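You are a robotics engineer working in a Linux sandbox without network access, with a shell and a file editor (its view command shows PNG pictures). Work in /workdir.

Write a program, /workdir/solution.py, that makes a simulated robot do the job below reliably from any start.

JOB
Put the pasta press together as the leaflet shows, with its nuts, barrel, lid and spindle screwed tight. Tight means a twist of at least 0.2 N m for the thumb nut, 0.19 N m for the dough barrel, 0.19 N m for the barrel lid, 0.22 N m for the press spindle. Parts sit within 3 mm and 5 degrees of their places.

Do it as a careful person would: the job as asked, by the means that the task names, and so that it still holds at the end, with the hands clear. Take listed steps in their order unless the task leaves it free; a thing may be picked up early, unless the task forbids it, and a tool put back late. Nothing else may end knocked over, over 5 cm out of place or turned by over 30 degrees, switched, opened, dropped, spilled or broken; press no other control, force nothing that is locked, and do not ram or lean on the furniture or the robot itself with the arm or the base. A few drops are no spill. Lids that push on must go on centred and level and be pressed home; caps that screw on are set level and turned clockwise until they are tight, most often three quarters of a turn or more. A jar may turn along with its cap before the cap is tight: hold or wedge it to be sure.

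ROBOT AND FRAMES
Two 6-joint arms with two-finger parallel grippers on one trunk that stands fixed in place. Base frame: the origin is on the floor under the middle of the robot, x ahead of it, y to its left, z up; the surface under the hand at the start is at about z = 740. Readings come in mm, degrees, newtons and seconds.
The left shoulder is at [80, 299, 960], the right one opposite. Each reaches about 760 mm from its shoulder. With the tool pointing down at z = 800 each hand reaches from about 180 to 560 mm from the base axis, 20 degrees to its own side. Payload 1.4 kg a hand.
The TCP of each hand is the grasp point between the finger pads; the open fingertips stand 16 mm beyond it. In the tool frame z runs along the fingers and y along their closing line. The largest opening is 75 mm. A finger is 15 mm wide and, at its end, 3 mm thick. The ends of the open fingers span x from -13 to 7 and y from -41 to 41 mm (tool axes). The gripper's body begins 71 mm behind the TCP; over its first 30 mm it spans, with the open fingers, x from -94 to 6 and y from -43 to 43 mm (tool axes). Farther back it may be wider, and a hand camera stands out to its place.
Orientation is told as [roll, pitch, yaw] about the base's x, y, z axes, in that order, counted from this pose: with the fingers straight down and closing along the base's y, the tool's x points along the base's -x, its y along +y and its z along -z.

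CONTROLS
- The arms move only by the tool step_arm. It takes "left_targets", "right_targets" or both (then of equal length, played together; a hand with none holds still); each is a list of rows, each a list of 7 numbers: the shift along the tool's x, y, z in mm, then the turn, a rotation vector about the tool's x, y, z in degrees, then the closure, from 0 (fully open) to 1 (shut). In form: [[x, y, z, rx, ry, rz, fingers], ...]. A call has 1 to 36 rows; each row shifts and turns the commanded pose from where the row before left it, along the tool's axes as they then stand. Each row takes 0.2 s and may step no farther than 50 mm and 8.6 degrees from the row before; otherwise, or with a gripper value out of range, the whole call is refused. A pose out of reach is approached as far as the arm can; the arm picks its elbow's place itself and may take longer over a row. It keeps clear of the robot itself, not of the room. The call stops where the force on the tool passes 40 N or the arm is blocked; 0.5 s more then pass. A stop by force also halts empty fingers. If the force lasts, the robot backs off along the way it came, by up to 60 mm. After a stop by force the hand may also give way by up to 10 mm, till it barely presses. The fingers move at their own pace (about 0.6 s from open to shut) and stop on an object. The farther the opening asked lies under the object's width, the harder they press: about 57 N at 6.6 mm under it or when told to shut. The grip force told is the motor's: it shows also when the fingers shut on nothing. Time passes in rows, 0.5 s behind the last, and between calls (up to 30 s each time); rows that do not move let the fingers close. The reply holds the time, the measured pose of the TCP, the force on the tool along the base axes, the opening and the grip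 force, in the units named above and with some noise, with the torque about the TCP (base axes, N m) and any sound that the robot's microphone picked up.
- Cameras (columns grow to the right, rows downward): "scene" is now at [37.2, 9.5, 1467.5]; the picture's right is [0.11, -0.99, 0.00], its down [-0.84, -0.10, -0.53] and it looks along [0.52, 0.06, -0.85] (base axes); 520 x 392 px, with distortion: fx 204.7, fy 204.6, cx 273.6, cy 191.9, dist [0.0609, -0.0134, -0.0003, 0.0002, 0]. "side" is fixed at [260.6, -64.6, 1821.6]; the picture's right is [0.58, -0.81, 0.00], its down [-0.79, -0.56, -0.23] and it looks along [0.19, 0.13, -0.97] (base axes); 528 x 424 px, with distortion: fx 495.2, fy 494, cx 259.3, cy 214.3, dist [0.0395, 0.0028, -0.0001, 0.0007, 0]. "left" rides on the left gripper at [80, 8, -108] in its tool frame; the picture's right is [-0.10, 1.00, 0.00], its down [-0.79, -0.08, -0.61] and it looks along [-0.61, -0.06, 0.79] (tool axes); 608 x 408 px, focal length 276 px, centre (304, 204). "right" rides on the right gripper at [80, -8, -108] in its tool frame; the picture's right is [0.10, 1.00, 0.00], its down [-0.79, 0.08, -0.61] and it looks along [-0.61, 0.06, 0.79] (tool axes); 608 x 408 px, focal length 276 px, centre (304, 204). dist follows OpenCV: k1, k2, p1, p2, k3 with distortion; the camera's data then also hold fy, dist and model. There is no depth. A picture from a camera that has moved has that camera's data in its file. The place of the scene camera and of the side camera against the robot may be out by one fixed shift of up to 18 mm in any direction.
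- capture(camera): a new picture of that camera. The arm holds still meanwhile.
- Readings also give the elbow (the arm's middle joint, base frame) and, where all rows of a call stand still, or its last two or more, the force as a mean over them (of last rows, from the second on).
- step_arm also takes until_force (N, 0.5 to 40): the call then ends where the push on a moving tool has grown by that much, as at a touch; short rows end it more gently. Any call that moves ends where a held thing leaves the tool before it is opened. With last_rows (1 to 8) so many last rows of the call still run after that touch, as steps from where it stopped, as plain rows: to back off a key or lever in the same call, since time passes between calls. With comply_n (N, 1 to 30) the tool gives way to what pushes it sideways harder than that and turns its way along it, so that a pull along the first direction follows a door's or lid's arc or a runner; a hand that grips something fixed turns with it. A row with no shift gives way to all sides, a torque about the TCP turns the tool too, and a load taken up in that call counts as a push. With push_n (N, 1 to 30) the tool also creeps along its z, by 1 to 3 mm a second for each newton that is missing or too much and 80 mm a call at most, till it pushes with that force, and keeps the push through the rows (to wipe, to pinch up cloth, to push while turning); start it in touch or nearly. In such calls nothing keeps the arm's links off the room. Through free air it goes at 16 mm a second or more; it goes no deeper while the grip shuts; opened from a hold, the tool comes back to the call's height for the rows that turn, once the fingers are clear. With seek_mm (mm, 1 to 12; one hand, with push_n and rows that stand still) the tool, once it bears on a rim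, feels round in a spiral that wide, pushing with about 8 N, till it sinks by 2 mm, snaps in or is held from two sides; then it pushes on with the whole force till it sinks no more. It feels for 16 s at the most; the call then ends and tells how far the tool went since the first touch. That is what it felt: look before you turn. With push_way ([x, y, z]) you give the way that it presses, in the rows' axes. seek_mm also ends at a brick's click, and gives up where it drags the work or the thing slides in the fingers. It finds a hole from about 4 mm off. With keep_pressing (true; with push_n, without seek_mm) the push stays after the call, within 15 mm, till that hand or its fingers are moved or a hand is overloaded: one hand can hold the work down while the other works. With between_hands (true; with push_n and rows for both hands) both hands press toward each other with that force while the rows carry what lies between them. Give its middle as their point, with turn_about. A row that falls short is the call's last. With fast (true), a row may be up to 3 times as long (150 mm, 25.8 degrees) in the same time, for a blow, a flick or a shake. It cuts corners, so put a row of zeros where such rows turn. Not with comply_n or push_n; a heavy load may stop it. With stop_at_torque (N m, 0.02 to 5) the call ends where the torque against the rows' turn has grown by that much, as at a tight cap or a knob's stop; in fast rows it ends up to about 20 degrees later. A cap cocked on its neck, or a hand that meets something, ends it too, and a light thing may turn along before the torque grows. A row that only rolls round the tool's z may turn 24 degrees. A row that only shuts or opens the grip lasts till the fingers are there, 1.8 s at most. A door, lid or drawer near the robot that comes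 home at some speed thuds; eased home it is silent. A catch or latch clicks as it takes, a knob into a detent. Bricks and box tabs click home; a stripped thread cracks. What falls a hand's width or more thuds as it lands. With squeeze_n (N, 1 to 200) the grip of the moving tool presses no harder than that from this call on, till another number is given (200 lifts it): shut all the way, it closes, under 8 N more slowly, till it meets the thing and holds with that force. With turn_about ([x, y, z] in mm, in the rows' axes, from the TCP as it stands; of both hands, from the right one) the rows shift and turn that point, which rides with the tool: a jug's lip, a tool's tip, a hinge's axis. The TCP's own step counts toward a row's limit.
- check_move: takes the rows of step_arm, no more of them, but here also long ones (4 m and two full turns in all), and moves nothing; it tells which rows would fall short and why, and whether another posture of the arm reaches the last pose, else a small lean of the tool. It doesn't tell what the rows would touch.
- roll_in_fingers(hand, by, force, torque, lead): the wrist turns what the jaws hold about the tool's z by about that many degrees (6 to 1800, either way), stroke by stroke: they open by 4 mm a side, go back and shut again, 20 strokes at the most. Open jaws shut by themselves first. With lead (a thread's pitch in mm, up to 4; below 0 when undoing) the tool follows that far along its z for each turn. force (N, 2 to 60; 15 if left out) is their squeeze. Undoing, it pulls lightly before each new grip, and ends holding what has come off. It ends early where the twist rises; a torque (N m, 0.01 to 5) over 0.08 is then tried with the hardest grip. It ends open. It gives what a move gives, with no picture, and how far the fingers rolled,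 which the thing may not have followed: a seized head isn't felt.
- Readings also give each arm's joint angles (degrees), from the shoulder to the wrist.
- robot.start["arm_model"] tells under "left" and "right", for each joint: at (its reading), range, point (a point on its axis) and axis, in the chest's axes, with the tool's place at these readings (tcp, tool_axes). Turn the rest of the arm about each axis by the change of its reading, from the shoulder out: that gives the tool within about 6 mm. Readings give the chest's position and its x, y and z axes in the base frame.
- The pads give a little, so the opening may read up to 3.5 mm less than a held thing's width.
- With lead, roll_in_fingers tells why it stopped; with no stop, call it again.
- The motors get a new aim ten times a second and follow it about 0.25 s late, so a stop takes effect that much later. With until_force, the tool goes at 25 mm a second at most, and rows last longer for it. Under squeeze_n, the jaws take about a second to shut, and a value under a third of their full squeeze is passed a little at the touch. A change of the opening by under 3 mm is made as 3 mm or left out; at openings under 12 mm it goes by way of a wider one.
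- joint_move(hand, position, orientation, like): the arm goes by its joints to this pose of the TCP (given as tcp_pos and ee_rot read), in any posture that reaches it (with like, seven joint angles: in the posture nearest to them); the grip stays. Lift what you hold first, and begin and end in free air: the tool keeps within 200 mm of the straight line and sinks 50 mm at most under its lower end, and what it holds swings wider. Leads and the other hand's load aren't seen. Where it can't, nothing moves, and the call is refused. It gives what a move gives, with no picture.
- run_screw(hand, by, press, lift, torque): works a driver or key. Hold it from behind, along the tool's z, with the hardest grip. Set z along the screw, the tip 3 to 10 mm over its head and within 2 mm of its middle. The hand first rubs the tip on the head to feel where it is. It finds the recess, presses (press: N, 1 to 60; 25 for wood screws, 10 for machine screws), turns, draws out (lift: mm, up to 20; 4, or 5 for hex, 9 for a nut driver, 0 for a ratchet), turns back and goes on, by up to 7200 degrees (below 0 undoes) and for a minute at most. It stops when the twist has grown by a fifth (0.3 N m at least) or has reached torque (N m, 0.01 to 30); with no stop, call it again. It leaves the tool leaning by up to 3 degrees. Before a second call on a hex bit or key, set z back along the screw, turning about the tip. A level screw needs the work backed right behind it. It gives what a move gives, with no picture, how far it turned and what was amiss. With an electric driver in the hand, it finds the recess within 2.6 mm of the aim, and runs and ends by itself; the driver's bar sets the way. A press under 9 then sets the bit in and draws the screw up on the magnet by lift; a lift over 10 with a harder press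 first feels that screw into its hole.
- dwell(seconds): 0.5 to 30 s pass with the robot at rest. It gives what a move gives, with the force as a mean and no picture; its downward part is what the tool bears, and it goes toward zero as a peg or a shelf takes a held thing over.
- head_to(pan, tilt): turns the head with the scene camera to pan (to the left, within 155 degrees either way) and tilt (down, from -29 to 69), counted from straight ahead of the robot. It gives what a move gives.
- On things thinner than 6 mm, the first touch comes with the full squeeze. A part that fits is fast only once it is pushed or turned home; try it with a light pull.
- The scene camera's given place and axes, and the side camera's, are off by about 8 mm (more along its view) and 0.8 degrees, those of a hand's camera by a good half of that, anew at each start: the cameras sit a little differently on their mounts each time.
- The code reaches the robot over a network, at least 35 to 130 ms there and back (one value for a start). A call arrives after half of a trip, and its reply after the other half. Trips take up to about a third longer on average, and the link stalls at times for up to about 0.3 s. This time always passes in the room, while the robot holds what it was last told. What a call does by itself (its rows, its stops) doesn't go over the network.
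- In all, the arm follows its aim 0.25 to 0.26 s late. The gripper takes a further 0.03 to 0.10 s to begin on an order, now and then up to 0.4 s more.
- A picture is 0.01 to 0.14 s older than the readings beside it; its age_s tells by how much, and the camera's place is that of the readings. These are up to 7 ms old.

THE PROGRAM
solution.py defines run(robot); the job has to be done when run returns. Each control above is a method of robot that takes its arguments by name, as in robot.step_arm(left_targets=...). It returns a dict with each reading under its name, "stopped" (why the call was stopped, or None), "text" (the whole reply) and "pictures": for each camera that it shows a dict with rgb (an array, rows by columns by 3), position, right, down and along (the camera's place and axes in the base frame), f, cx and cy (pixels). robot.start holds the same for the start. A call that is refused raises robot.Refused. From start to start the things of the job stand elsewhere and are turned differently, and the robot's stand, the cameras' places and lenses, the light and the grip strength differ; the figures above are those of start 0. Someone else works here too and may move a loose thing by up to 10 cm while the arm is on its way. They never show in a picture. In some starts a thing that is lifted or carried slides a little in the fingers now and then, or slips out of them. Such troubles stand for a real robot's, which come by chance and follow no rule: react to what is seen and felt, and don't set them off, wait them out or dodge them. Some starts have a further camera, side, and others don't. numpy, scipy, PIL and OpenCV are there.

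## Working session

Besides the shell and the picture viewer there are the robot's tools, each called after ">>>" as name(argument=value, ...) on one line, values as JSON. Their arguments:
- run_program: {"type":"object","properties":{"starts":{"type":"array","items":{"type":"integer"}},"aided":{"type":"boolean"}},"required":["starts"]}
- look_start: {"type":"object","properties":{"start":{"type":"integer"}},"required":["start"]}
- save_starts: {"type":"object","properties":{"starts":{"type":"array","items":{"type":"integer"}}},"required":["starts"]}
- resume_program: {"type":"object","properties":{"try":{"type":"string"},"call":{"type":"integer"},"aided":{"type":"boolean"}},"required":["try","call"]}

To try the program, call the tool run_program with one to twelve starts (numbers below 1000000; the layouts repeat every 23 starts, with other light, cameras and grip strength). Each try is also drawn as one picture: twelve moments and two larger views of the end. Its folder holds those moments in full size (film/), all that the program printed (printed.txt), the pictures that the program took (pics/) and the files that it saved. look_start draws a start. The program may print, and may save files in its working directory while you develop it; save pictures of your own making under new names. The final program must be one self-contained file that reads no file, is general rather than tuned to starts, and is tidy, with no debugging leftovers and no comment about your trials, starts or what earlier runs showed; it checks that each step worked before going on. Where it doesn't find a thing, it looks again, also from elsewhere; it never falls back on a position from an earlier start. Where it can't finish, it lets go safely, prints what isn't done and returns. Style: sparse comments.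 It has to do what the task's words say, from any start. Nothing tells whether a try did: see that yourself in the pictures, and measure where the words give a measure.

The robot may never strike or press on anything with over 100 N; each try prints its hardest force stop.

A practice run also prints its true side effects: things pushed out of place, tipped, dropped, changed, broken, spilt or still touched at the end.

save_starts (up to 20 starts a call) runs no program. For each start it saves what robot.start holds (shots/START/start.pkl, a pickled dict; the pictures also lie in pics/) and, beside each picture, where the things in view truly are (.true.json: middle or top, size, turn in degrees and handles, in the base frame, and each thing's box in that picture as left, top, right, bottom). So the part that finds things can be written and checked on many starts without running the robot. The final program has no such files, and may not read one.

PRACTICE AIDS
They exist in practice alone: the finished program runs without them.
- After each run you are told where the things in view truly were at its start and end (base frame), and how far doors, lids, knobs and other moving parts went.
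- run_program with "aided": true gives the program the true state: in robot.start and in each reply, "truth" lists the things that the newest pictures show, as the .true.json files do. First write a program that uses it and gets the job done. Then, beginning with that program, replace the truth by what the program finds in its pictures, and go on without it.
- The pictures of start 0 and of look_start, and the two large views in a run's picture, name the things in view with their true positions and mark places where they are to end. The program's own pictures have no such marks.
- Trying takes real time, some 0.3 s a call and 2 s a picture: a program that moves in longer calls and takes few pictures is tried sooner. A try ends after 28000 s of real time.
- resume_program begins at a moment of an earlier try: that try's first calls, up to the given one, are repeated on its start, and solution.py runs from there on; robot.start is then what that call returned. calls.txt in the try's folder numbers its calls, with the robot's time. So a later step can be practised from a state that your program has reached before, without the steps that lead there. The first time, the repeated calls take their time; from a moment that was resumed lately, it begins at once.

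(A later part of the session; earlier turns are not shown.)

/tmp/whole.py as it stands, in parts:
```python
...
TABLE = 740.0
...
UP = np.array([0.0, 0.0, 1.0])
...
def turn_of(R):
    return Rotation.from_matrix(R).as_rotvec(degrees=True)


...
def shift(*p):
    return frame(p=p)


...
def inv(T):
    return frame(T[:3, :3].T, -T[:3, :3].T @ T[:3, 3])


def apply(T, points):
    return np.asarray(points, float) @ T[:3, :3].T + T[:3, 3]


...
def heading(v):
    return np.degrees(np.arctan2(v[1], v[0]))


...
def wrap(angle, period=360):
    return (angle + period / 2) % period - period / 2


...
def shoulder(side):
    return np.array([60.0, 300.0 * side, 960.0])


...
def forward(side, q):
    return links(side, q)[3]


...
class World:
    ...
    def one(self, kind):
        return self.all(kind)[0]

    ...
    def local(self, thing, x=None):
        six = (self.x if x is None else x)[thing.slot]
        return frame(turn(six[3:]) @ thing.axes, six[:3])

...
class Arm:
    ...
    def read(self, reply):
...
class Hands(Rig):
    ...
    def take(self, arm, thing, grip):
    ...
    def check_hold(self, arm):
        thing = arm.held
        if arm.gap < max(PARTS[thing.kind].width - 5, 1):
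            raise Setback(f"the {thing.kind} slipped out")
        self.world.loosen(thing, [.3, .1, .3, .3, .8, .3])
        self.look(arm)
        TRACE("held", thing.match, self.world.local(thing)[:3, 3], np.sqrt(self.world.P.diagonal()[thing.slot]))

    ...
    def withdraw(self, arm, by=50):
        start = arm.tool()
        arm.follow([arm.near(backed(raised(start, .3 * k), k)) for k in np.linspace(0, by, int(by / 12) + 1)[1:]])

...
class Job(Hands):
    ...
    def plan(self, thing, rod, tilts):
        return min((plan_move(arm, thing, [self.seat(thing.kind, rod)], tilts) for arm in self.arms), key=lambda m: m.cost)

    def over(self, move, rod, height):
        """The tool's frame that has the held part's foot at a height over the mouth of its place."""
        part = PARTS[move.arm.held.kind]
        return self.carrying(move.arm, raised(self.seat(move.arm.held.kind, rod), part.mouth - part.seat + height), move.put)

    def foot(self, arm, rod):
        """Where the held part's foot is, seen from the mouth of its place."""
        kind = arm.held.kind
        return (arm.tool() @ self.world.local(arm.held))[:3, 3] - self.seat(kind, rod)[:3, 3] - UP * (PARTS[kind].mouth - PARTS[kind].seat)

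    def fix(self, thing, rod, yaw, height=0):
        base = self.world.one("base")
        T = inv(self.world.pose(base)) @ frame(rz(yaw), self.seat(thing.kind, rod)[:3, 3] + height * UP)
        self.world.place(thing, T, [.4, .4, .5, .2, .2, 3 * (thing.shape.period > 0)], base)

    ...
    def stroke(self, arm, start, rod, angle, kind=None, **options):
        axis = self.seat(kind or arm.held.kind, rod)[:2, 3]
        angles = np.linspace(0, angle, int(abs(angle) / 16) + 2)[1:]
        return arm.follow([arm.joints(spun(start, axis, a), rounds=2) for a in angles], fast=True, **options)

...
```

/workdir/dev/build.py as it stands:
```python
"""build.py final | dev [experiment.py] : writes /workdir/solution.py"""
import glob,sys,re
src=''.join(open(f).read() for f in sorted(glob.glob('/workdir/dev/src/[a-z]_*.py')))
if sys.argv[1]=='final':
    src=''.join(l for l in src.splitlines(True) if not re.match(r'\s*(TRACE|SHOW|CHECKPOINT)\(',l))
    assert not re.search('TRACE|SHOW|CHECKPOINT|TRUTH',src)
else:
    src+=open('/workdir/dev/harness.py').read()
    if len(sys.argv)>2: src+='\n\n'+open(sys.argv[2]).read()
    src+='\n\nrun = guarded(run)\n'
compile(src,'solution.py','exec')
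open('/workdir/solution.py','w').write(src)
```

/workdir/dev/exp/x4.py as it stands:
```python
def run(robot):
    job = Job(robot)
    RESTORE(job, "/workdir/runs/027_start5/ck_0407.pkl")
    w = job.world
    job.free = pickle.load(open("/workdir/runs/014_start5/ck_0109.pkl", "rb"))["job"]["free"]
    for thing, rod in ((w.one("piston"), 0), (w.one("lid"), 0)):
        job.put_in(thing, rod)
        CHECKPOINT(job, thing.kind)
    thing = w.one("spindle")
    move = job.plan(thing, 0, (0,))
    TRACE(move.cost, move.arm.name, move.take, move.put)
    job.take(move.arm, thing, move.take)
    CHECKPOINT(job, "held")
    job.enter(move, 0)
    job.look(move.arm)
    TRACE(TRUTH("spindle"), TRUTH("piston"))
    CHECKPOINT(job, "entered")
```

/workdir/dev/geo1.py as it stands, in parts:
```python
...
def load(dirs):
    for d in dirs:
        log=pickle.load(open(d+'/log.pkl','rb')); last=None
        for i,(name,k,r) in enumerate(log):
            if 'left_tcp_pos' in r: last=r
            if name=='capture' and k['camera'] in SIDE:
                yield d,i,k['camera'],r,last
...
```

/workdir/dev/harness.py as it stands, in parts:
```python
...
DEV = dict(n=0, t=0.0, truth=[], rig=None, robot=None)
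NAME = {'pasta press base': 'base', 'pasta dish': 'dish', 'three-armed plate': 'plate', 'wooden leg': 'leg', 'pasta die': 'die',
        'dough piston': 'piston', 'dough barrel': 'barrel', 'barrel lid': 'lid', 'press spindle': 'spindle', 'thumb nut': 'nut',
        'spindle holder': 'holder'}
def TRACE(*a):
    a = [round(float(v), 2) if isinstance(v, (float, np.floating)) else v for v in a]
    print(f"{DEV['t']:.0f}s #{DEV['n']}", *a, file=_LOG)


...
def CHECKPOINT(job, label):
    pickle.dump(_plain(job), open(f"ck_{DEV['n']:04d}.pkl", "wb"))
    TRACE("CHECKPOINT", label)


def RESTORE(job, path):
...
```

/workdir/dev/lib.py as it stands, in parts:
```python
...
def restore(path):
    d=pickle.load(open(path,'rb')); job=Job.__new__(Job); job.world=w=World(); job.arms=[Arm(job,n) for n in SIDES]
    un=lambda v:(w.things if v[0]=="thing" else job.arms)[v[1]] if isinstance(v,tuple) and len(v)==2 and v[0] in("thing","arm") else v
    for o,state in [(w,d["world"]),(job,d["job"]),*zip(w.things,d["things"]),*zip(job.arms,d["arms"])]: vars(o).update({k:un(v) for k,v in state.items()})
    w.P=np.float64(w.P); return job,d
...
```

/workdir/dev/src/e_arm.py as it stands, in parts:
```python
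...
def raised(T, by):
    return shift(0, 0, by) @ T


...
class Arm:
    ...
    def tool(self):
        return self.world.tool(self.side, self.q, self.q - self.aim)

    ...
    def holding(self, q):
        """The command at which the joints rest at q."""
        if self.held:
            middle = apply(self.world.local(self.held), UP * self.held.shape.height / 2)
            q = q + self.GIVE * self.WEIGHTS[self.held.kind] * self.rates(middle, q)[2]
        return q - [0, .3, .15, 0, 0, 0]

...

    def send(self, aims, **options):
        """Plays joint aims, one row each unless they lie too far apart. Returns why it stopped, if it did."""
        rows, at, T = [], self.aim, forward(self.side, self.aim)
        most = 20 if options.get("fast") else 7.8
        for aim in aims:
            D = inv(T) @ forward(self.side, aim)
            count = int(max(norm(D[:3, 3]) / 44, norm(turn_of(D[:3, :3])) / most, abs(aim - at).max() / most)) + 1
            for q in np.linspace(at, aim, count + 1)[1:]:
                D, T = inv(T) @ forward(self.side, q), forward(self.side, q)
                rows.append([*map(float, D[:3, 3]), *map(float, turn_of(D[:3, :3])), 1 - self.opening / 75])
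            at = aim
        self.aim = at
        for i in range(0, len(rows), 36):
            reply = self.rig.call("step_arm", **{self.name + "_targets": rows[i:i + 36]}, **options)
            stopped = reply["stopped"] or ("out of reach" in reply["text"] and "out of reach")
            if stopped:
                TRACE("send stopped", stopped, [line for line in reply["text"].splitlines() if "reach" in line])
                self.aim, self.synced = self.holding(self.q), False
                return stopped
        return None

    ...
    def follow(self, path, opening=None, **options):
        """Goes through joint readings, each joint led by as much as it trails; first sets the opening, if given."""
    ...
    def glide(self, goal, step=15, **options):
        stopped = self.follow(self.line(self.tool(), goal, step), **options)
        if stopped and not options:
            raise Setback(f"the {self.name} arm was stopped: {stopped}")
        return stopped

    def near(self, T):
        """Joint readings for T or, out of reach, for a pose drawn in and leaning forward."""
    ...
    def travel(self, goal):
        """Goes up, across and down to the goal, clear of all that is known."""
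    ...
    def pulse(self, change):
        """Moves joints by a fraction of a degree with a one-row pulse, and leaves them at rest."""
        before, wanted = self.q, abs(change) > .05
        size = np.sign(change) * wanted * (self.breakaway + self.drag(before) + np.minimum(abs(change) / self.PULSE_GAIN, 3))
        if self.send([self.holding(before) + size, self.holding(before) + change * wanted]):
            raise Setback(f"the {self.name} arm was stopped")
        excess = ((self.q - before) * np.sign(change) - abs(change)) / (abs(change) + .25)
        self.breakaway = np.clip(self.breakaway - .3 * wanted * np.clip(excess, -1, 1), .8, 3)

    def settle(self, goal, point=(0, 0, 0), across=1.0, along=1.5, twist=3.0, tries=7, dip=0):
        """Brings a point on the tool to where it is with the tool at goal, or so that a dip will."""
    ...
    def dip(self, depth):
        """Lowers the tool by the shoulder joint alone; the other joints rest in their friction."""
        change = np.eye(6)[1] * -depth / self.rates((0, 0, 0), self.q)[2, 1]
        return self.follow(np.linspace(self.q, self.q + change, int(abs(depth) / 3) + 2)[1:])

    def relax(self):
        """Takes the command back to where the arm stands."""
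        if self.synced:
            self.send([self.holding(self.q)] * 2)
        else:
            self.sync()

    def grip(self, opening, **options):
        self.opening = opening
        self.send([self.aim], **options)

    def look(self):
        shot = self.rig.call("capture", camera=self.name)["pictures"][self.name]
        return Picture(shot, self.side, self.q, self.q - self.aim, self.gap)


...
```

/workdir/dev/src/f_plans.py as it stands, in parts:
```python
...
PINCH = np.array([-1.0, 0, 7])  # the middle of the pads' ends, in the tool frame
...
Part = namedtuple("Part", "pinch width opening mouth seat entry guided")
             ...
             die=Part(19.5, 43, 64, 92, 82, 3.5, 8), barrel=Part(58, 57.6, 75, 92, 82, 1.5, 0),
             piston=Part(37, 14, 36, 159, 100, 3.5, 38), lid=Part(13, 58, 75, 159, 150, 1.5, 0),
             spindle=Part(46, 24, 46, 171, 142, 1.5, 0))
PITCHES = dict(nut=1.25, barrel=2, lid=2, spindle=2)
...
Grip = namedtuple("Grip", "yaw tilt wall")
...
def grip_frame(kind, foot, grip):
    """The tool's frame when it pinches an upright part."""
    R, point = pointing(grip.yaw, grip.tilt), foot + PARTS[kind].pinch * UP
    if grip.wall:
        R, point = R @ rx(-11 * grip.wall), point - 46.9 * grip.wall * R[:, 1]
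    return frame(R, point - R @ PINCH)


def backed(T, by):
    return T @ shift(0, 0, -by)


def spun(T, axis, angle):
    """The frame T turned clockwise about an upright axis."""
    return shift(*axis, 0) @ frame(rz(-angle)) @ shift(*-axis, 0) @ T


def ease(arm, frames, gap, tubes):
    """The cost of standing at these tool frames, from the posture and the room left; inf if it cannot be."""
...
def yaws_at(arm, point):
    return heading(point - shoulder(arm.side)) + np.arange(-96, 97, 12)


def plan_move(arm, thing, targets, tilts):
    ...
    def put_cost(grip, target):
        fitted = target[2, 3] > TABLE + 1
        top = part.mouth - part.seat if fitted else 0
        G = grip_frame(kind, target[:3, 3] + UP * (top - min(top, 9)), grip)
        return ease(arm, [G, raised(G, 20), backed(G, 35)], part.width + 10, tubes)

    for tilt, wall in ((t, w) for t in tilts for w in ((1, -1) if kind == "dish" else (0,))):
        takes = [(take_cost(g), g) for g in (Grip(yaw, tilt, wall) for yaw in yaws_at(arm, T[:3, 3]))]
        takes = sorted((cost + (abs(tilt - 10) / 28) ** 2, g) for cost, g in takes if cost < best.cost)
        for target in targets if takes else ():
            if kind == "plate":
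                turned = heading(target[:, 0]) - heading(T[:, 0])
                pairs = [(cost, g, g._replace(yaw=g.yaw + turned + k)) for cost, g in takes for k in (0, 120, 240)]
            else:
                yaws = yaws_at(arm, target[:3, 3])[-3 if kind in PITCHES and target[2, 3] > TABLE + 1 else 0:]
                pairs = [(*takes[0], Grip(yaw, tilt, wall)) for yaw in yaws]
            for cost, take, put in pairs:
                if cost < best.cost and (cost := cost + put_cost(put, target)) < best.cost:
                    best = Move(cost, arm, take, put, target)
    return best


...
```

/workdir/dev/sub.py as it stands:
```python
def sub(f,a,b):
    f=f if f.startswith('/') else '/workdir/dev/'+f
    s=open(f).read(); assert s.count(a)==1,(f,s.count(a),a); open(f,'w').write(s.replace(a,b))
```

```bash
cd /workdir/dev; cat > e.py <<'EOF'
from sub import sub
sub('src/e_arm.py','''        rows, at, T = [], self.aim, forward(self.side, self.aim)
        most = 20 if options.get("fast") else 7.8
        for aim in aims:
            D = inv(T) @ forward(self.side, aim)
            count = int(max(norm(D[:3, 3]) / 44, norm(turn_of(D[:3, :3])) / most, abs(aim - at).max() / most)) + 1
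            for q in np.linspace(at, aim, count + 1)[1:]:
''','''        rows, at, T = [], self.aim, forward(self.side, self.aim)
        for aim in aims:
            for q in np.linspace(at, aim, self.row_count(at, aim, 20 if options.get("fast") else 7.8) + 1)[1:]:
''')
sub('src/e_arm.py','''    def send(self, aims, **options):
''','''    def row_count(self, start, end, most=7.8):
        D = inv(forward(self.side, start)) @ forward(self.side, end)
        return int(max(norm(D[:3, 3]) / 44, norm(turn_of(D[:3, :3])) / most, abs(end - start).max() / most)) + 1

    def send(self, aims, **options):
''')
sub('src/e_arm.py','''        if self.send([self.holding(before) + size, self.holding(before) + change * wanted]):
''','''        rest = self.holding(before)
        aims = [rest + size, rest + change * wanted]
        if self.row_count(self.aim, aims[0]) + self.row_count(*aims) > 2:
            aims = [rest]
            for joints in ([1, 1, 0, 0, 0, 0], [0, 0, 1, 0, 1, 0], [0, 0, 0, 1, 0, 1]):
                aims += [aims[-1] + size * joints, aims[-1] + change * wanted * joints]
        if self.send(aims):
''')
sub('src/f_plans.py','lid=Part(13, 58, 75, 159, 150, 1.5, 0)','lid=Part(13, 58, 75, 159, 149, 1.5, 0)')
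sub('src/f_plans.py','spindle=Part(46, 24, 46, 171, 142, 1.5, 0)','spindle=Part(48, 26, 48, 171, 142, 4, 0)')
EOF
python e.py; cat > exp/x8.py <<'EOF'
def truth(name):
    return [(t["centre"][:2], t["foot_top_z"][0] - 740, t["yaw"], t["tilt"]) for t in DEV["truth"] if NAME.get(t["name"]) == name]


def run(robot):
    job = Job(robot)
    RESTORE(job, "/workdir/runs/028_start5/ck_0576.pkl")
    w = job.world
    arm = job.arms[0]
    seat = job.seat("lid", 0)[:3, 3]
    out = heading(seat - shoulder(1))
    G = grip_frame("lid", seat, Grip(out + 40, 0, 0))
    arm.opening = 75
    arm.travel(backed(G, 25))
    arm.glide(G, step=8)
    arm.settle(G, PINCH, across=1.5, along=2, twist=6)
    arm.grip(0)
    T0 = arm.tool()
    job.look(arm)
    TRACE("lid", truth("lid"), "barrel", truth("barrel"), truth("base"))
    for a in range(2, 42, 2):
        arm.follow([arm.joints(spun(T0, seat[:2], a))])
        TRACE("turn", a, heading(-arm.tool()[:, 0]), arm.aim - arm.q, arm.moment, arm.gap)
        if a % 10 == 0:
            arm.look()
            TRACE("lid", truth("lid"), "barrel", truth("barrel"), truth("base"))
    arm.relax()
    arm.grip(75)
    job.withdraw(arm)
    thing = w.one("spindle")
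    move = job.plan(thing, 0, (0,))
    TRACE(move.cost, move.arm.name, move.take, move.put)
    arm = move.arm
    job.take(arm, thing, move.take)
    CHECKPOINT(job, "held")
    arm.travel(job.over(move, 0, 22))
    job.check_hold(arm)
    for attempt in range(4):
        arm.glide(job.over(move, 0, 6), step=8)
        for k in range(5):
            job.check_hold(arm)
            if arm.settle(job.over(move, 0, 0), w.local(thing)[:3, 3], across=.9, along=2.5, twist=12, dip=5) and k:
                break
        before = job.foot(arm, 0)
        arm.dip(before[2] + 8)
        a = job.foot(arm, 0)
        job.look(arm)
        TRACE("peck", before, a, job.foot(arm, 0), truth("spindle"), arm.aim - arm.q)
        if truth("spindle")[0][1] < 170:
            break
    for k in range(3):
        arm.glide(job.over(move, 0, job.foot(arm, 0)[2] - 6), step=8)
        a = job.foot(arm, 0)
        job.look(arm)
        TRACE("deeper", a, job.foot(arm, 0), truth("spindle"), arm.aim - arm.q, arm.force)
    CHECKPOINT(job, "entered")
    seat = job.seat("spindle", 0)[:3, 3]
    out = heading(seat - shoulder(arm.side))
    start = job.over(move._replace(put=move.put._replace(yaw=heading(-arm.tool()[:, 0]))), 0, job.foot(arm, 0)[2] - 4)
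    bias = np.zeros(3)
    for count in range(8):
        stopped = job.stroke(arm, start, 0, wrap(heading(-start[:, 0]) - out) + 90, "spindle", opening=0, stop_at_torque=.25)
        arm.look()
        TRACE("stroke", count, apply(arm.tool(), PINCH) - seat, arm.q[5], arm.aim - arm.q, arm.moment, arm.gap, truth("spindle"))
        if stopped:
            break
        height = truth("spindle")[0][1] - 142
        if arm.held:
            job.fix(thing, 0, heading(arm.tool()[:, 0]), height)
            arm.held = None
        goal = grip_frame("spindle", seat + height * UP, Grip(out + 90, 0, 0))
        back = wrap(heading(-arm.tool()[:, 0]) - out) - 90
        high = raised(shift(*bias) @ goal, 16)
        path = [arm.near(spun(high, seat[:2], a)) for a in np.r_[-back, -back, np.linspace(-back, 0, 13), 0]] + [arm.joints(shift(*bias) @ goal)]
        arm.follow(path, opening=48, fast=True)
        bias -= .6 * (arm.tool() - goal)[:3, 3]
        TRACE("back", height, (arm.tool() - goal)[:3, 3], arm.q[5])
        job.look(arm)
        TRACE("   ", truth("spindle"))
        start = goal
        arm.settle(start, PINCH, across=3.5, along=2.5, twist=8)
        CHECKPOINT(job, "stroke")
EOF
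python build.py dev exp/x8.py
```

```text
(no output)
```

>>> resume_program(try="028_start5", call=576, aided=true)

```text
start 5: the program ran to its end; ended at 869 s after 32 calls; force stops 0; side effects: none; picture: runs/029_start5/film.png
truly, at the start (base frame, mm): pasta press base middle [520.0, -18.0, 787.0], turned -89.0 degrees; pasta dish middle [522.0, 347.0, 753.0], turned 10.0 degrees; three-armed plate middle [646.0, -216.0, 749.0], turned -86.0 degrees; wooden leg middle [345.0, -135.0, 770.0], turned -58.0 degrees; wooden leg middle [495.0, -211.0, 770.0], turned -118.0 degrees; wooden leg middle [537.0, -143.0, 770.0], turned -24.0 degrees; pasta die middle [408.0, 126.0, 749.0], turned 35.0 degrees; dough piston middle [658.0, 56.0, 761.0], turned 170.0 degrees; dough barrel middle [528.0, 226.0, 778.0], turned -5.0 degrees; barrel lid middle [661.0, 302.0, 751.0], turned 166.0 degrees; press spindle middle [388.0, -368.0, 767.0], turned 114.0 degrees; thumb nut middle [421.0, -464.0, 747.0], turned -34.0 degrees; thumb nut middle [380.0, -206.0, 747.0], turned -32.0 degrees; thumb nut middle [439.0, -169.0, 747.0], turned 22.0 degrees; spindle holder middle [525.0, -365.0, 755.0], turned -90.0 degrees; small reamer cone middle [565.0, -545.0, 760.0], turned -90.0 degrees
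truly, at the end (base frame, mm): pasta press base middle [299.0, -16.0, 787.0], turned 16.0 degrees; pasta dish middle [299.0, -15.0, 767.0], turned -37.0 degrees; three-armed plate middle [315.0, -20.0, 823.0], turned -104.0 degrees; wooden leg middle [363.0, -32.0, 784.0], turned -49.0 degrees; wooden leg middle [253.0, -64.0, 784.0], turned -96.0 degrees; wooden leg middle [281.0, 47.0, 784.0], turned 0.0 degrees; dough piston middle [299.0, -17.0, 861.0], turned 135.0 degrees; dough barrel middle [299.0, -16.0, 861.0], turned -97.0 degrees; barrel lid middle [299.0, -16.0, 900.0], turned 88.0 degrees; press spindle middle [388.0, -368.0, 767.0], turned 114.0 degrees; thumb nut middle [421.0, -464.0, 747.0], turned -34.0 degrees; thumb nut middle [253.0, -63.0, 829.0], turned 33.0 degrees; thumb nut middle [439.0, -169.0, 747.0], turned 22.0 degrees; spindle holder middle [525.0, -365.0, 755.0], turned -90.0 degrees; fine juice sieve middle [500.0, -685.0, 753.0], turned -90.0 degrees; small reamer cone middle [565.0, -545.0, 760.0], turned -90.0 degrees
CRASH ointing(grip.yaw, grip.tilt), foot + PARTS[kind].pinch * UP
                        ^^^^^^^^
AttributeError: 'NoneType' object has no attribute 'yaw'
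```

```bash
cd /workdir/runs/029_start5; cut -c1-220 out.txt | tail -50
```

```text
840s #578 settle [-2.65 -1.12  0.88 -0.02  0.12 -0.28]
842s #579 settle [-0.16  1.06 -1.67  0.5   0.12  0.18]
843s #581 look base:0.94 dish:0.83 leg:0.76 leg:0.57 plate:0.94 nut:0.65 nut:0.75 barrel:0.94 lid:0.79 spindle:0.78
843s #581 lid [([299.0, -17.0], 149.0, 97.0, 0)] barrel [([299.0, -17.0], 82.0, -91.0, 0)] [([300.0, -16.0], 0.0, 20.0, 0)]
844s #582 turn 2 -13.82 [-0.3   1.22 -1.5   1.22 -0.98  2.29] [-0.75 -0.01  0.44] 56.9
846s #583 turn 4 -14.88 [-0.48  1.26 -1.55 -1.22  0.74  3.02] [ 0.1  -0.1   0.45] 56.9
846s #584 turn 6 -16.87 [-0.48  1.21 -1.48  1.16 -1.1   3.03] [-0.04 -0.05  0.45] 56.9
848s #585 turn 8 -18.06 [-0.55  0.95 -1.09 -1.72 -1.08  3.76] [-0.47 -0.05  0.58] 56.9
848s #586 turn 10 -18.27 [-0.7  -1.63 -1.36 -1.58 -0.09  5.41] [-0.3   0.11  0.91] 56.9
848s #587 lid [([299.0, -17.0], 149.0, 93.0, 0)] barrel [([300.0, -17.0], 82.0, -92.0, 0)] [([300.0, -16.0], 0.0, 20.0, 0)]
850s #588 turn 12 -18.56 [-0.82  1.26 -1.51 -1.56 -1.03  7.  ] [-0.19  0.15  1.17] 56.9
851s #589 turn 14 -21.06 [-0.92  1.29 -1.55 -1.25 -0.23  6.4 ] [-0.01  0.    1.02] 56.9
852s #590 turn 16 -22.85 [-0.84  1.32 -1.65  1.13 -1.15  6.69] [-0.12 -0.02  1.05] 56.9
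853s #591 turn 18 -28.17 [-0.57  1.15 -1.26 -0.91 -0.75  3.64] [0.08 0.12 0.42] 56.6
854s #592 turn 20 -29.36 [-0.7   1.19 -1.24  1.57  0.86  4.32] [ 0.22 -0.07  0.6 ] 56.2
854s #593 lid [([300.0, -17.0], 149.0, 93.0, 0)] barrel [([300.0, -17.0], 82.0, -92.0, 0)] [([300.0, -16.0], 0.0, 20.0, 0)]
855s #594 turn 22 -29.96 [-0.82  1.13 -1.16  1.48 -0.85  5.6 ] [0.07 0.12 0.82] 56.2
856s #595 turn 24 -30.96 [-0.96 -0.25 -1.27  1.65  0.96  6.47] [0.18 0.01 1.04] 56.2
857s #596 turn 26 -32.16 [-1.02  1.21 -1.27  1.75 -0.83  7.21] [-0.14 -0.03  1.15] 56.2
858s #597 turn 28 -33.26 [-1.09  1.12 -1.14  1.71  0.9   8.04] [ 0.09 -0.08  1.29] 56.2
859s #598 turn 30 -34.76 [-1.13 -0.29 -1.12  1.64 -0.82  8.5 ] [-0.1   0.16  1.34] 56.2
859s #599 lid [([299.0, -17.0], 149.0, 92.0, 0)] barrel [([299.0, -17.0], 82.0, -93.0, 0)] [([300.0, -16.0], 0.0, 19.0, 0)]
860s #600 turn 32 -35.95 [-1.23  1.27 -0.33  1.81  0.91  9.21] [ 0.21 -0.09  1.44] 56.2
862s #601 turn 34 -37.94 [-1.2   0.7  -0.44  1.1  -0.86  9.24] [-0.15  0.05  1.49] 56.6
863s #602 turn 36 -39.55 [-1.34 -2.17  1.66 -1.07  0.86  9.49] [0.2  0.07 1.36] 56.6
864s #603 turn 38 -42.15 [-1.26 -1.72  1.02  1.99 -0.95  8.98] [0.08 0.18 1.47] 56.6
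865s #604 turn 40 -44.95 [-1.31  1.31  0.71  2.56  0.42  8.13] [0.26 0.09 1.23] 56.9
865s #605 lid [([299.0, -16.0], 149.0, 88.0, 0)] barrel [([299.0, -16.0], 82.0, -97.0, 0)] [([299.0, -16.0], 0.0, 16.0, 0)]
869s #608 inf left None None
Traceback (most recent call last):
  File "solution.py", line 1695, in run
    body(robot)
    ~~~~^^^^^^^
  File "solution.py", line 1737, in run
    job.take(arm, thing, move.take)
    ~~~~~~~~^^^^^^^^^^^^^^^^^^^^^^^
  File "solution.py", line 1301, in take
    self.come_to(arm, thing, grip, (0, 0, 0))
    ~~~~~~~~~~~~^^^^^^^^^^^^^^^^^^^^^^^^^^^^^
  File "solution.py", line 1289, in come_to
    arm.travel(backed(goal(), 55))
                      ~~~~^^
  File "solution.py", line 1285, in goal
    return grip_frame(thing.kind, apply(self.world.pose(thing), foot), grip)
  File "solution.py", line 1047, in grip_frame
    R, point = pointing(grip.yaw, grip.tilt), foot + PARTS[kind].pinch * UP
                        ^^^^^^^^
AttributeError: 'NoneType' object has no attribute 'yaw'
869s #608 END cpu 0
```

```bash
cd /workdir/dev; cat > e.py <<'EOF'
from sub import sub
sub('src/f_plans.py','''        top = part.mouth - part.seat if fitted else 0
        G = grip_frame(kind, target[:3, 3] + UP * (top - min(top, 9)), grip)
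        return ease(arm, [G, raised(G, 20), backed(G, 35)], part.width + 10, tubes)
''','''        top = part.mouth - part.seat if fitted else 0
        G = grip_frame(kind, target[:3, 3] + UP * (top - min(top, 9)), grip)
        return ease(arm, [G, raised(G, 14)] + [backed(G, 35)] * (grip.tilt > 0), part.width + 10, tubes)
''')
sub('src/f_plans.py','''                yaws = yaws_at(arm, target[:3, 3])[-3 if kind in PITCHES and target[2, 3] > TABLE + 1 else 0:]
''','''                yaws = yaws_at(arm, target[:3, 3])[-6 if kind in PITCHES and target[2, 3] > TABLE + 1 else 0:]
''')
s=open('exp/x8.py').read()
a=s.index('    arm = job.arms[0]'); b=s.index('    thing = w.one("spindle")')
open('exp/x8.py','w').write(s[:a]+'    job.free = pickle.load(open("/workdir/runs/014_start5/ck_0109.pkl", "rb"))["job"]["free"]\n'+s[b:])
EOF
python e.py; python build.py dev exp/x8.py; python - <<'EOF'
import os; os.chdir('/workdir/dev')
exec(open('lib.py').read())
job,d=restore('/workdir/runs/028_start5/ck_0576.pkl'); w=job.world
print(job.plan(w.one('spindle'),0,(0,))[:4])
st=pickle.load(open('/workdir/shots/5/start.pkl','rb'))
for j in st['arm_model']['right']['joints'] if 'joints' in st['arm_model']['right'] else st['arm_model']['right']: print(j)
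arm=job.arms[1]; seat=job.seat('spindle',0)[:3,3]; out=heading(seat-shoulder(-1))
for h in (0,20,29,35,45):
  print(h,[arm.joints(grip_frame('spindle',seat+UP*h,Grip(out+a,0,0)))[3].round(1) for a in (-90,-45,0,45,90)])
EOF
```

```text
(1.1989556545163538, <__main__.Arm object at 0x7f049532e5d0>, Grip(yaw=-59.783975766958896, tilt=0, wall=0), Grip(yaw=121.98849730348832, tilt=0, wall=0))
at
range
point
axis
slides
tcp
tool_axes
0 [72.9, 76.2, 77.7, 76.0, 72.7]
20 [77.3, 80.7, 82.4, 80.5, 77.1]
29 [79.3, 82.9, 84.5, 82.7, 79.2]
35 [80.7, 84.3, 86.0, 84.1, 80.5]
45 [83.1, 86.8, 88.6, 86.6, 82.9]
```

```bash
cd /workdir/dev; python - <<'EOF'
import pickle
st=pickle.load(open('/workdir/shots/5/start.pkl','rb'))
print(st['arm_model']['right']['range'])
EOF
```

```text
[[-148.0, 173.0], [-88.0, 118.0], [0.0, 0.0], [2.0, 175.0], [-88.0, 88.0], [2.0, 178.0], [-118.0, 118.0]]
```

>>> resume_program(try="028_start5", call=576, aided=true)

```text
start 5: the program ran to its end; ended at 1026 s after 121 calls; force stops 0; side effects: none; picture: runs/030_start5/film.png
truly, at the start (base frame, mm): pasta press base middle [520.0, -18.0, 787.0], turned -89.0 degrees; pasta dish middle [522.0, 347.0, 753.0], turned 10.0 degrees; three-armed plate middle [646.0, -216.0, 749.0], turned -86.0 degrees; wooden leg middle [345.0, -135.0, 770.0], turned -58.0 degrees; wooden leg middle [495.0, -211.0, 770.0], turned -118.0 degrees; wooden leg middle [537.0, -143.0, 770.0], turned -24.0 degrees; pasta die middle [408.0, 126.0, 749.0], turned 35.0 degrees; dough piston middle [658.0, 56.0, 761.0], turned 170.0 degrees; dough barrel middle [528.0, 226.0, 778.0], turned -5.0 degrees; barrel lid middle [661.0, 302.0, 751.0], turned 166.0 degrees; press spindle middle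 [388.0, -368.0, 767.0], turned 114.0 degrees; thumb nut middle [421.0, -464.0, 747.0], turned -34.0 degrees; thumb nut middle [380.0, -206.0, 747.0], turned -32.0 degrees; thumb nut middle [439.0, -169.0, 747.0], turned 22.0 degrees; spindle holder middle [525.0, -365.0, 755.0], turned -90.0 degrees; small reamer cone middle [565.0, -545.0, 760.0], turned -90.0 degrees
truly, at the end (base frame, mm): pasta press base middle [300.0, -16.0, 787.0], turned 20.0 degrees; pasta dish middle [300.0, -16.0, 767.0], turned -33.0 degrees; three-armed plate middle [316.0, -20.0, 823.0], turned -100.0 degrees; wooden leg middle [365.0, -28.0, 784.0], turned -44.0 degrees; wooden leg middle [257.0, -68.0, 784.0], turned -92.0 degrees; wooden leg middle [277.0, 45.0, 784.0], turned 4.0 degrees; dough piston middle [300.0, -17.0, 861.0], turned 139.0 degrees; dough barrel middle [299.0, -17.0, 861.0], turned -91.0 degrees; barrel lid middle [299.0, -17.0, 900.0], turned 97.0 degrees; press spindle middle [299.0, -17.0, 916.0], turned -69.0 degrees; thumb nut middle [421.0, -464.0, 747.0], turned -34.0 degrees; thumb nut middle [258.0, -67.0, 829.0], turned 37.0 degrees; thumb nut middle [439.0, -169.0, 747.0], turned 22.0 degrees
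```

```bash
cd /workdir/runs/030_start5; cut -c1-230 out.txt | tail -170
```

```text
836s #576 1.2 right Grip(yaw=-59.783975766958896, tilt=0, wall=0) Grip(yaw=121.98849730348832, tilt=0, wall=0)
844s #579 look nut:0.83 spindle:0.76 holder:0.92
846s #581 look nut:0.85 spindle:0.75 holder:0.92
846s #581 settle [-4.52  4.86  3.64  0.2   0.52  0.45]
847s #582 settle [-3.69  1.99  3.95 -0.78  0.49  0.07]
848s #583 settle [-3.71  2.95  4.16 -0.51  0.5   0.05]
849s #584 settle [-2.65  0.73  3.79 -0.67  0.17  0.17]
850s #585 settle [-1.63  1.91  3.53 -0.34 -0.13  0.18]
852s #586 settle [-2.04  1.93  2.9  -0.41 -0.03  0.2 ]
852s #587 settle [-1.12  1.08  2.73 -0.53 -0.22  0.18]
854s #588 settle [-3.99  2.57  2.15 -0.24  0.48  0.07]
855s #589 settle [ 0.6  -0.22  2.88 -0.61 -0.51  0.  ]
856s #590 settle [-6.34  1.92 -1.58 -0.06  0.56 -0.13]
858s #591 settle [-1.71 -0.13  4.15 -0.37 -0.86 -0.27]
859s #592 settle [ 0.24  1.12  3.57 -0.37 -1.24 -0.41]
860s #593 settle [ 0.13  1.56  2.6  -0.62 -1.03 -0.38]
861s #594 settle [-0.44  0.67  2.31 -0.81 -0.92 -0.42]
862s #596 look nut:0.84 spindle:0.74 holder:0.94
862s #596 settle [-0.8   0.35  1.75 -0.79 -1.02 -0.52]
864s #597 settle [-0.71  0.74  1.71 -0.82 -1.01 -0.59]
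865s #598 settle [ 0.47  0.5   1.32 -0.93 -1.2  -0.48]
865s #598 take spindle pinch at [-0.77  0.67  5.68] lean [-0.54 -1.42  0.48]
866s #599 gap 25.7 58.8
867s #601 look spindle*:0.82 holder:0.90
867s #601 held 0.82 [-2.39  0.34 53.61] [0.6  0.34 0.43 0.42 0.51 0.22]
867s #601 CHECKPOINT held
876s #604 look base:0.99 dish:0.93 leg:0.77 plate:0.92 nut:0.84 barrel:0.92 lid:0.86 spindle*:0.86
876s #604 held 0.86 [-2.07  0.35 53.46] [0.61 0.26 0.42 0.32 0.48 0.19]
878s #606 look base:0.93 dish:0.90 leg:0.79 plate:0.93 nut:0.92 barrel:0.80 lid:0.84 spindle*:0.82
878s #606 held 0.82 [-1.95  0.33 53.38] [0.63 0.23 0.43 0.28 0.48 0.19]
878s #606 settle [-6.73  1.49 -1.28  0.17  0.29  0.9 ]
879s #607 settle [-1.65  1.27  1.13  0.02 -0.8   2.45]
880s #608 settle [-2.28  1.36  0.79 -0.05 -0.83  2.56]
881s #609 settle [-1.54  1.04  0.44 -0.14 -0.87  2.81]
882s #610 settle [-0.12 -0.19  0.57 -0.25 -0.95  2.83]
882s #611 look base:0.90 dish:0.94 leg:0.84 leg:0.78 plate:0.89 nut:0.90 barrel:0.88 lid:0.83 spindle*:0.85
882s #611 held 0.85 [-1.78  0.29 53.25] [0.65 0.2  0.44 0.26 0.48 0.19]
882s #611 settle [ 0.35  0.1   0.37 -0.16 -0.82  2.77]
884s #613 look base:0.96 dish:0.93 leg:0.81 leg:0.85 plate:0.89 nut:0.87 barrel:0.84 lid:0.84 spindle*:0.81
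884s #613 peck [-0.01  0.36  4.63] [  1.25  -1.41 -10.03] [  0.33  -0.56 -10.3 ] [([301.0, -18.0], 162.0, -68.0, 2)] [ 0.16  0.47 -0.51  0.49  0.18  0.02]
886s #615 look base:0.92 dish:0.91 leg:0.67 leg:0.79 plate:0.86 nut:0.87 barrel:0.92 lid:0.81 spindle*:0.81
886s #615 deeper [  0.11  -0.55 -19.45] [ -0.82   0.19 -19.57] [([299.0, -17.0], 153.0, -66.0, 0)] [ 0.53 -2.59  0.92 -1.42  1.77 -1.33] [4.9 9.1 2.4]
887s #617 look base:0.93 dish:0.96 leg:0.69 leg:0.85 plate:0.89 nut:0.90 barrel:0.86 lid:0.82 spindle*:0.81
887s #617 deeper [ -0.95   1.32 -19.83] [ -0.6    0.89 -19.96] [([299.0, -17.0], 153.0, -66.0, 0)] [-0.   -1.3   1.08 -1.84  1.57 -0.8 ] [3.2 9.2 6.7]
888s #619 look base:0.93 dish:0.91 leg:0.69 leg:0.74 plate:0.92 nut:0.87 barrel:0.92 lid:0.85 spindle*:0.84
888s #619 deeper [ -0.57   0.96 -19.76] [ -0.55   1.09 -20.06] [([299.0, -17.0], 153.0, -66.0, 0)] [-0.01  1.25  1.21 -1.98  1.39  0.92] [ 0.2  4.9 10.5]
888s #619 CHECKPOINT entered
893s #621 stroke 0 [ 2.02 -0.09 56.08] 77.97 [ 0.2  -1.43  0.84 -1.14 -0.63  2.14] [-0.09 -0.24  0.15] 25.7 [([300.0, -17.0], 152.0, 132.0, 0)]
895s #622 send stopped out of reach ["right hand out of reach, approached as far as the arm can: row 1 (row 1: the arm can't take that pose from this posture; short by 0.0 mm and 3.0 degrees)"]
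895s #622 back 10.0 [-1.18  1.94 -1.36] 78.28
895s #623 look base:0.91 dish:0.86 leg:0.67 leg:0.61 plate:0.95 nut:0.90 nut:0.79 barrel:0.93 lid:0.75 spindle:0.79
895s #623     [([299.0, -17.0], 152.0, 132.0, 0)]
895s #623 settle [ -0.27   0.11   2.73  -0.4   -2.21 179.34]
899s #624 settle [-58.86   8.55  11.26   0.63   1.63  70.78]
901s #625 settle [-41.54 -10.7   11.65   1.44   2.05  32.59]
902s #626 settle [-40.86 -13.56  10.85   0.16   2.46  27.08]
903s #627 settle [-39.76 -15.82  10.27  -0.73   2.71  22.59]
904s #628 settle [-39.37 -17.67   9.79  -1.22   2.87  19.19]
905s #629 settle [-38.78 -19.21   9.47  -1.45   3.    16.4 ]
906s #630 CHECKPOINT stroke
910s #632 stroke 1 [20.02 -6.81 55.73] 77.58 [ 1.35 -3.18  3.   -1.07 -2.85  2.7 ] [ 0.16 -0.03  0.1 ] 0.0 [([299.0, -17.0], 152.0, 134.0, 0)]
914s #633 back 10.0 [12.04 -2.66 -4.24] -89.09
914s #634 look base:0.92 dish:0.95 leg:0.68 plate:0.94 nut:0.85 barrel:0.97 lid:0.70 spindle:0.61
914s #634     [([299.0, -17.0], 152.0, 115.0, 0)]
914s #634 settle [-11.59   2.72   4.46   0.95   0.04   0.15]
916s #635 settle [-12.01  -1.58  -4.95  -0.6   -0.52   0.76]
918s #636 settle [-8.07  0.36  6.57  1.15 -3.03  1.65]
919s #637 settle [-7.28  1.22  6.18  1.27 -3.09  2.62]
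920s #638 settle [-9.08 -2.75  0.17  0.49 -1.9   3.43]
921s #639 settle [-8.13 -0.47 -4.62  0.68 -2.44  4.18]
922s #640 settle [-8.09 -0.66  8.57  2.16 -3.57  5.  ]
923s #641 CHECKPOINT stroke
926s #643 stroke 2 [-1.82  3.83 51.08] 76.63 [-0.14 -3.86  2.26 -1.95  2.64  3.57] [ 0.88 -0.37  0.03] 25.4 [([300.0, -17.0], 152.0, -54.0, 0)]
928s #644 send stopped out of reach ["right hand out of reach, approached as far as the arm can: row 1 (row 1: the arm can't take that pose from this posture; short by 0.0 mm and 5.0 degrees)"]
928s #644 back 10.0 [-4.33  5.45 -6.86] 76.98
928s #645 look base:0.95 dish:0.83 leg:0.62 leg:0.72 plate:0.97 nut:0.78 nut:0.81 barrel:0.84 lid:0.82 spindle:0.38
928s #645     [([299.0, -17.0], 152.0, -54.0, 0)]
928s #645 settle [  2.82  -3.16   8.12   3.46  -0.17 177.66]
932s #646 send stopped out of reach ['right hand out of reach, approached as far as the arm can: row 13 (row 13: joint 4 at its end (1 is at the shoulder); short by 8.0 mm and 8.0 degrees)']
932s #646 settle [-48.39  16.35   2.33   1.87   1.5   87.94]
934s #647 settle [-39.08 -12.28   2.47   1.4    4.03  35.  ]
935s #648 settle [-37.44 -14.66   2.29   0.72   4.12  27.9 ]
936s #649 settle [-36.55 -16.72   1.66  -0.45   4.34  23.3 ]
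937s #650 settle [-35.67 -18.96   1.58  -1.19   4.73  18.91]
938s #651 settle [-34.99 -20.6    1.04  -1.89   4.99  15.11]
939s #652 CHECKPOINT stroke
943s #654 stroke 3 [19.75 -8.37 53.53] 76.95 [ 0.77 -2.85  2.23 -0.43 -4.41  3.31] [0.14 0.   0.07] 0.0 [([299.0, -17.0], 152.0, -50.0, 0)]
948s #655 back 10.0 [-0.67 -8.11  2.67] -89.13
948s #656 look base:0.92 dish:0.94 leg:0.83 plate:0.96 nut:0.81 barrel:0.89 lid:0.70 spindle:0.65
948s #656     [([299.0, -17.0], 152.0, -85.0, 0)]
948s #656 settle [ 1.23  8.21 -1.99  2.56 -0.31 -1.34]
950s #657 settle [-2.41 -2.74  3.03  1.19 -0.34 -3.05]
951s #658 settle [ 0.53  1.56  2.51  2.2  -1.06 -3.06]
953s #659 settle [-2.   -1.08 -0.24  1.74 -0.67 -3.75]
954s #660 settle [-0.92  0.86  1.69  2.08 -1.03 -3.74]
955s #661 settle [-1.02  0.88  1.84  1.96 -1.22 -3.84]
957s #662 settle [-0.95 -0.22  1.39  1.82 -1.08 -4.21]
958s #663 CHECKPOINT stroke
963s #665 stroke 4 [ 0.47  0.79 56.78] 76.56 [-0.17 -2.63  2.07 -1.92 -0.56  3.63] [ 0.55 -0.34  0.07] 25.7 [([299.0, -17.0], 151.0, 108.0, 0)]
968s #666 back 9.0 [-1.9  -3.36 -0.58] -88.85
968s #667 look base:0.89 dish:0.91 leg:0.82 plate:0.95 nut:0.86 barrel:0.92 lid:0.74 spindle:0.50
968s #667     [([299.0, -17.0], 151.0, 108.0, 0)]
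968s #667 settle [ 1.93  3.91  0.65  2.55 -0.19 -1.55]
970s #668 settle [-2.23 -0.25  0.15  1.31  0.01 -2.15]
971s #669 settle [-1.66 -0.61  0.43  1.02 -0.39 -2.43]
971s #669 CHECKPOINT stroke
977s #671 stroke 5 [ 0.55  0.87 56.05] 76.66 [-0.17 -2.74  2.28 -2.13 -0.57  3.53] [ 0.55 -0.29  0.08] 25.7 [([299.0, -17.0], 150.0, -72.0, 0)]
982s #672 back 8.0 [ 0.37 -1.43 -0.36] -88.79
982s #673 look base:0.92 dish:0.96 leg:0.88 plate:0.95 nut:0.91 barrel:0.89 lid:0.72 spindle:0.30
982s #673     [([299.0, -17.0], 150.0, -72.0, 0)]
982s #673 settle [-0.13  1.58  0.47  2.3  -0.21 -1.31]
984s #674 settle [-0.71  0.1   1.59  1.78 -0.52 -1.52]
985s #675 settle [-0.53 -0.42  1.69  1.62 -0.76 -1.79]
986s #676 settle [-0.87 -0.91  1.98  1.42 -0.87 -2.12]
987s #677 settle [-2.04 -0.88  2.06  1.3  -0.88 -2.4 ]
988s #678 settle [-1.21 -1.52  2.    1.35 -1.01 -2.58]
989s #679 settle [-1.35 -1.72  1.95  1.25 -0.96 -2.77]
990s #680 CHECKPOINT stroke
996s #682 stroke 6 [-0.06  1.2  54.32] 76.72 [-0.32 -2.63  2.   -1.86  0.09  3.48] [ 0.69 -0.22  0.14] 25.7 [([299.0, -17.0], 149.0, 110.0, 0)]
1001s #683 back 7.0 [ 0.15 -1.07  1.72] -88.81
1001s #684 look base:0.92 dish:0.95 leg:0.87 plate:0.94 nut:0.89 barrel:0.89 lid:0.69 spindle:0.17
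1001s #684     [([299.0, -17.0], 150.0, 110.0, 0)]
1001s #684 settle [ 0.03  1.39 -1.54  2.4  -0.16 -1.42]
1002s #685 settle [-3.49 -0.37 -0.59  1.29 -0.4  -1.14]
1004s #686 settle [-0.62 -2.44  0.17  1.11 -0.84 -1.49]
1004s #686 CHECKPOINT stroke
1008s #688 stroke 7 [ 0.47  0.91 54.84] 76.26 [-0.26 -2.54  2.22 -1.99  0.12  3.93] [ 0.54 -0.31  0.1 ] 25.7 [([299.0, -17.0], 149.0, -69.0, 0)]
1013s #689 back 7.0 [0.13 0.56 0.13] -88.84
1013s #690 look base:0.92 dish:0.94 leg:0.82 plate:0.92 nut:0.86 barrel:0.93 lid:0.72 spindle:0.23
1013s #690     [([299.0, -17.0], 149.0, -69.0, 0)]
1013s #690 settle [-0.17 -0.25  0.04  2.19 -0.12 -1.53]
1016s #691 settle [-1.37  0.82  0.91  1.98 -0.72 -1.35]
1018s #692 settle [-0.24 -1.63  1.39  1.43 -0.93 -1.53]
1019s #693 settle [ 0.18 -2.    1.29  1.44 -0.93 -1.67]
1021s #694 settle [-5.83  2.91  0.27  2.27  0.01 -1.45]
1022s #695 settle [ 2.57 -4.31  1.66  1.08 -1.45 -2.37]
1024s #696 settle [-4.14  0.98  0.18  2.34  0.11 -2.18]
1026s #697 CHECKPOINT stroke
1026s #697 END cpu 5
```

```bash
cd /workdir/runs/030_start5; grep -n "^ *62[0-3]\b" calls.txt | cut -c1-1500; cd /workdir/dev; python - <<'EOF'
import pickle,numpy as np
np.set_printoptions(precision=1,suppress=True,linewidth=200)
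for s in pickle.load(open('/workdir/runs/030_start5/sends.pkl','rb')):
    if s[2] in (620,622,666): print(s[2],'q0',s[3],'aim0',s[4],'q',s[6]); print(s[5])
EOF
```

```text
620:620 892.7 s step_arm
621:621 892.8 s capture
622:622 894.8 s step_arm
623:623 894.9 s capture
620 q0 [ 54.1  26.6  79.3  75.7  -1.7 -70.2] aim0 [ 54.1  27.9  80.5  73.7  -0.4 -69.3] q [41.2 23.4 84.2 73.2 -3.2 78. ]
[[ 54.1  27.9  80.5  73.7  -0.4 -69.3]
 [ 53.1  30.1  74.7  78.3  -1.5 -55.4]
 [ 52.1  32.1  71.7  79.4  -2.7 -41.7]
 [ 50.8  33.6  69.4  80.3  -2.9 -28.3]
 [ 49.3  34.6  68.   80.9  -3.1 -15. ]
 [ 47.8  34.8  67.6  81.   -3.3  -1.8]
 [ 46.3  31.5  70.4  77.8  -3.4  11.4]
 [ 44.9  30.5  72.1  77.1  -3.6  24.7]
 [ 43.6  28.9  74.6  76.1  -3.7  38.1]
 [ 42.6  26.8  77.8  74.8  -3.8  51.8]
 [ 41.8  24.5  81.3  73.4  -3.8  65.8]
 [ 41.4  22.   85.   72.1  -3.8  80.1]
 [ 41.4  22.   85.   72.1  -3.8  80.1]]
622 q0 [41.2 23.4 84.2 73.2 -3.2 78. ] aim0 [41.4 22.  85.  72.1 -3.8 80.1] q [41.3 23.4 84.1 73.5 -3.2 78.3]
[[ 41.4  22.   85.   72.1  -3.8  80.1]
 [ 42.1  25.   77.9  80.1  -0.9  79.6]
 [ 42.1  25.   77.9  80.1  -0.9  79.6]
 [ 42.1  25.   77.9  80.1  -0.9  79.6]
 [ 42.6  27.6  74.2  81.3  -0.9  63.2]
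 [ 43.4  30.1  70.5  82.5  -0.9  49. ]
 [ 44.5  32.2  67.3  83.6  -0.9  35.2]
 [ 45.8  33.8  64.8  84.5  -0.9  21.5]
 [ 47.2  34.8  63.3  85.1  -0.9   8.1]
 [ 48.7  35.   62.8  85.3  -0.9  -5.4]
 [ 50.2  31.7  65.6  82.2  -0.9 -18.8]
 [ 51.7  30.6  67.4  81.6  -0.9 -32.3]
 [ 52.9  28.9  70.   80.6  -0.9 -46. ]
 [ 53.8  26.7  73.2  79.5  -0.9 -60. ]
 [ 54.5  24.4  76.8  78.4  -1.  -74.2]
 [ 55.   21.8  80.5  77.2  -1.  -88.7]
 [ 55.   21.8  80.5  77.2  -1.  -88.7]
 [ 55.   24.5  84.1  73.6  -1.  -88.7]
 [ 55.   24.5  84.1  73.6  -1.  -88.7]]
666 q0 [41.6 25.  81.5 75.7 -2.5 76.6] aim0 [41.5 22.4 83.5 73.8 -3.  80.2] q [ 55.5  24.2  82.7  76.8  -0.6 -88.8]
[[ 41.5  22.4  83.5  73.8  -3.   80.2]
 [ 41.   23.1  75.7  81.6  -0.9  75.1]
 [ 41.   23.1  75.7  81.6  -0.9  75.1]
 [ 41.   23.1  75.7  81.6  -0.9  75.1]
 [ 42.1  28.6  71.6  82.9  -0.9  60.9]
 [ 43.1  31.2  67.6  84.2  -0.9  47.1]
 [ 44.3  33.5  64.2  85.5  -0.9  33.5]
 [ 45.7  35.2  61.5  86.5  -0.9  20.2]
 [ 47.3  36.2  59.9  87.1  -0.9   7. ]
 [ 49.   36.4  59.5  87.2  -0.9  -6.2]
 [ 50.6  32.9  62.5  84.1  -1.  -19.3]
 [ 52.1  31.6  64.6  83.3  -1.  -32.6]
 [ 53.4  29.6  67.7  82.2  -0.9 -46. ]
 [ 54.5  27.2  71.4  80.9  -0.9 -59.7]
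 [ 55.3  24.5  75.5  79.5  -0.9 -73.8]
 [ 55.7  21.6  79.7  78.2  -0.8 -88.2]
 [ 55.7  21.6  79.7  78.2  -0.8 -88.2]
 [ 55.7  21.6  83.4  74.5  -0.8 -88.2]
 [ 55.7  21.6  83.4  74.5  -0.8 -88.2]]
```

```bash
cd /workdir/dev; cat > exp/x9.py <<'EOF'
def run(robot):
    S = [s for s in pickle.load(open("/workdir/runs/030_start5/sends.pkl", "rb")) if s[2] == 622][0]
    rows, T = [], forward(-1, S[4])
    for q in S[5]:
        D, T = inv(T) @ forward(-1, q), forward(-1, q)
        rows.append([*map(float, D[:3, 3]), *map(float, turn_of(D[:3, :3])), .36])
    TRACE(np.array(rows))
    short = lambda r: " | ".join(l for l in r["text"].splitlines() if not l.startswith(("left_", "chest", "head")))
    TRACE(short(robot.start))
    TRACE(short(robot.check_move(right_targets=rows)))
    TRACE(short(robot.check_move(right_targets=rows[:1])))
    TRACE(short(robot.check_move(right_targets=rows[1:])))
    TRACE(short(robot.step_arm(right_targets=rows, fast=True)))
    TRACE(short(robot.check_move(right_targets=rows[1:])))
    TRACE(short(robot.step_arm(right_targets=rows[1:], fast=True)))
EOF
python build.py dev exp/x9.py
```

```text
(no output)
```

>>> resume_program(try="030_start5", call=620, aided=true)

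```text
start 5: the program ran to its end; ended at 899 s after 6 calls; force stops 0; side effects: none; picture: runs/031_start5/film.png
truly, at the start (base frame, mm): pasta press base middle [520.0, -18.0, 787.0], turned -89.0 degrees; pasta dish middle [522.0, 347.0, 753.0], turned 10.0 degrees; three-armed plate middle [646.0, -216.0, 749.0], turned -86.0 degrees; wooden leg middle [345.0, -135.0, 770.0], turned -58.0 degrees; wooden leg middle [495.0, -211.0, 770.0], turned -118.0 degrees; wooden leg middle [537.0, -143.0, 770.0], turned -24.0 degrees; pasta die middle [408.0, 126.0, 749.0], turned 35.0 degrees; dough piston middle [658.0, 56.0, 761.0], turned 170.0 degrees; dough barrel middle [528.0, 226.0, 778.0], turned -5.0 degrees; barrel lid middle [661.0, 302.0, 751.0], turned 166.0 degrees; press spindle middle [388.0, -368.0, 767.0], turned 114.0 degrees; thumb nut middle [421.0, -464.0, 747.0], turned -34.0 degrees; thumb nut middle [380.0, -206.0, 747.0], turned -32.0 degrees; thumb nut middle [439.0, -169.0, 747.0], turned 22.0 degrees; spindle holder middle [525.0, -365.0, 755.0], turned -90.0 degrees; small reamer cone middle [565.0, -545.0, 760.0], turned -90.0 degrees
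truly, at the end (base frame, mm): pasta press base middle [300.0, -16.0, 787.0], turned 20.0 degrees; pasta dish middle [300.0, -16.0, 767.0], turned -33.0 degrees; three-armed plate middle [316.0, -20.0, 823.0], turned -100.0 degrees; wooden leg middle [365.0, -28.0, 784.0], turned -45.0 degrees; wooden leg middle [257.0, -68.0, 784.0], turned -92.0 degrees; wooden leg middle [277.0, 45.0, 784.0], turned 4.0 degrees; dough piston middle [300.0, -17.0, 861.0], turned 139.0 degrees; dough barrel middle [299.0, -17.0, 861.0], turned -91.0 degrees; barrel lid middle [299.0, -17.0, 900.0], turned 97.0 degrees; press spindle middle [299.0, -17.0, 920.0], turned 133.0 degrees; thumb nut middle [421.0, -464.0, 747.0], turned -34.0 degrees; thumb nut middle [258.0, -67.0, 829.0], turned 37.0 degrees; thumb nut middle [439.0, -169.0, 747.0], turned 22.0 degrees; spindle holder middle [525.0, -365.0, 755.0], turned -90.0 degrees
```

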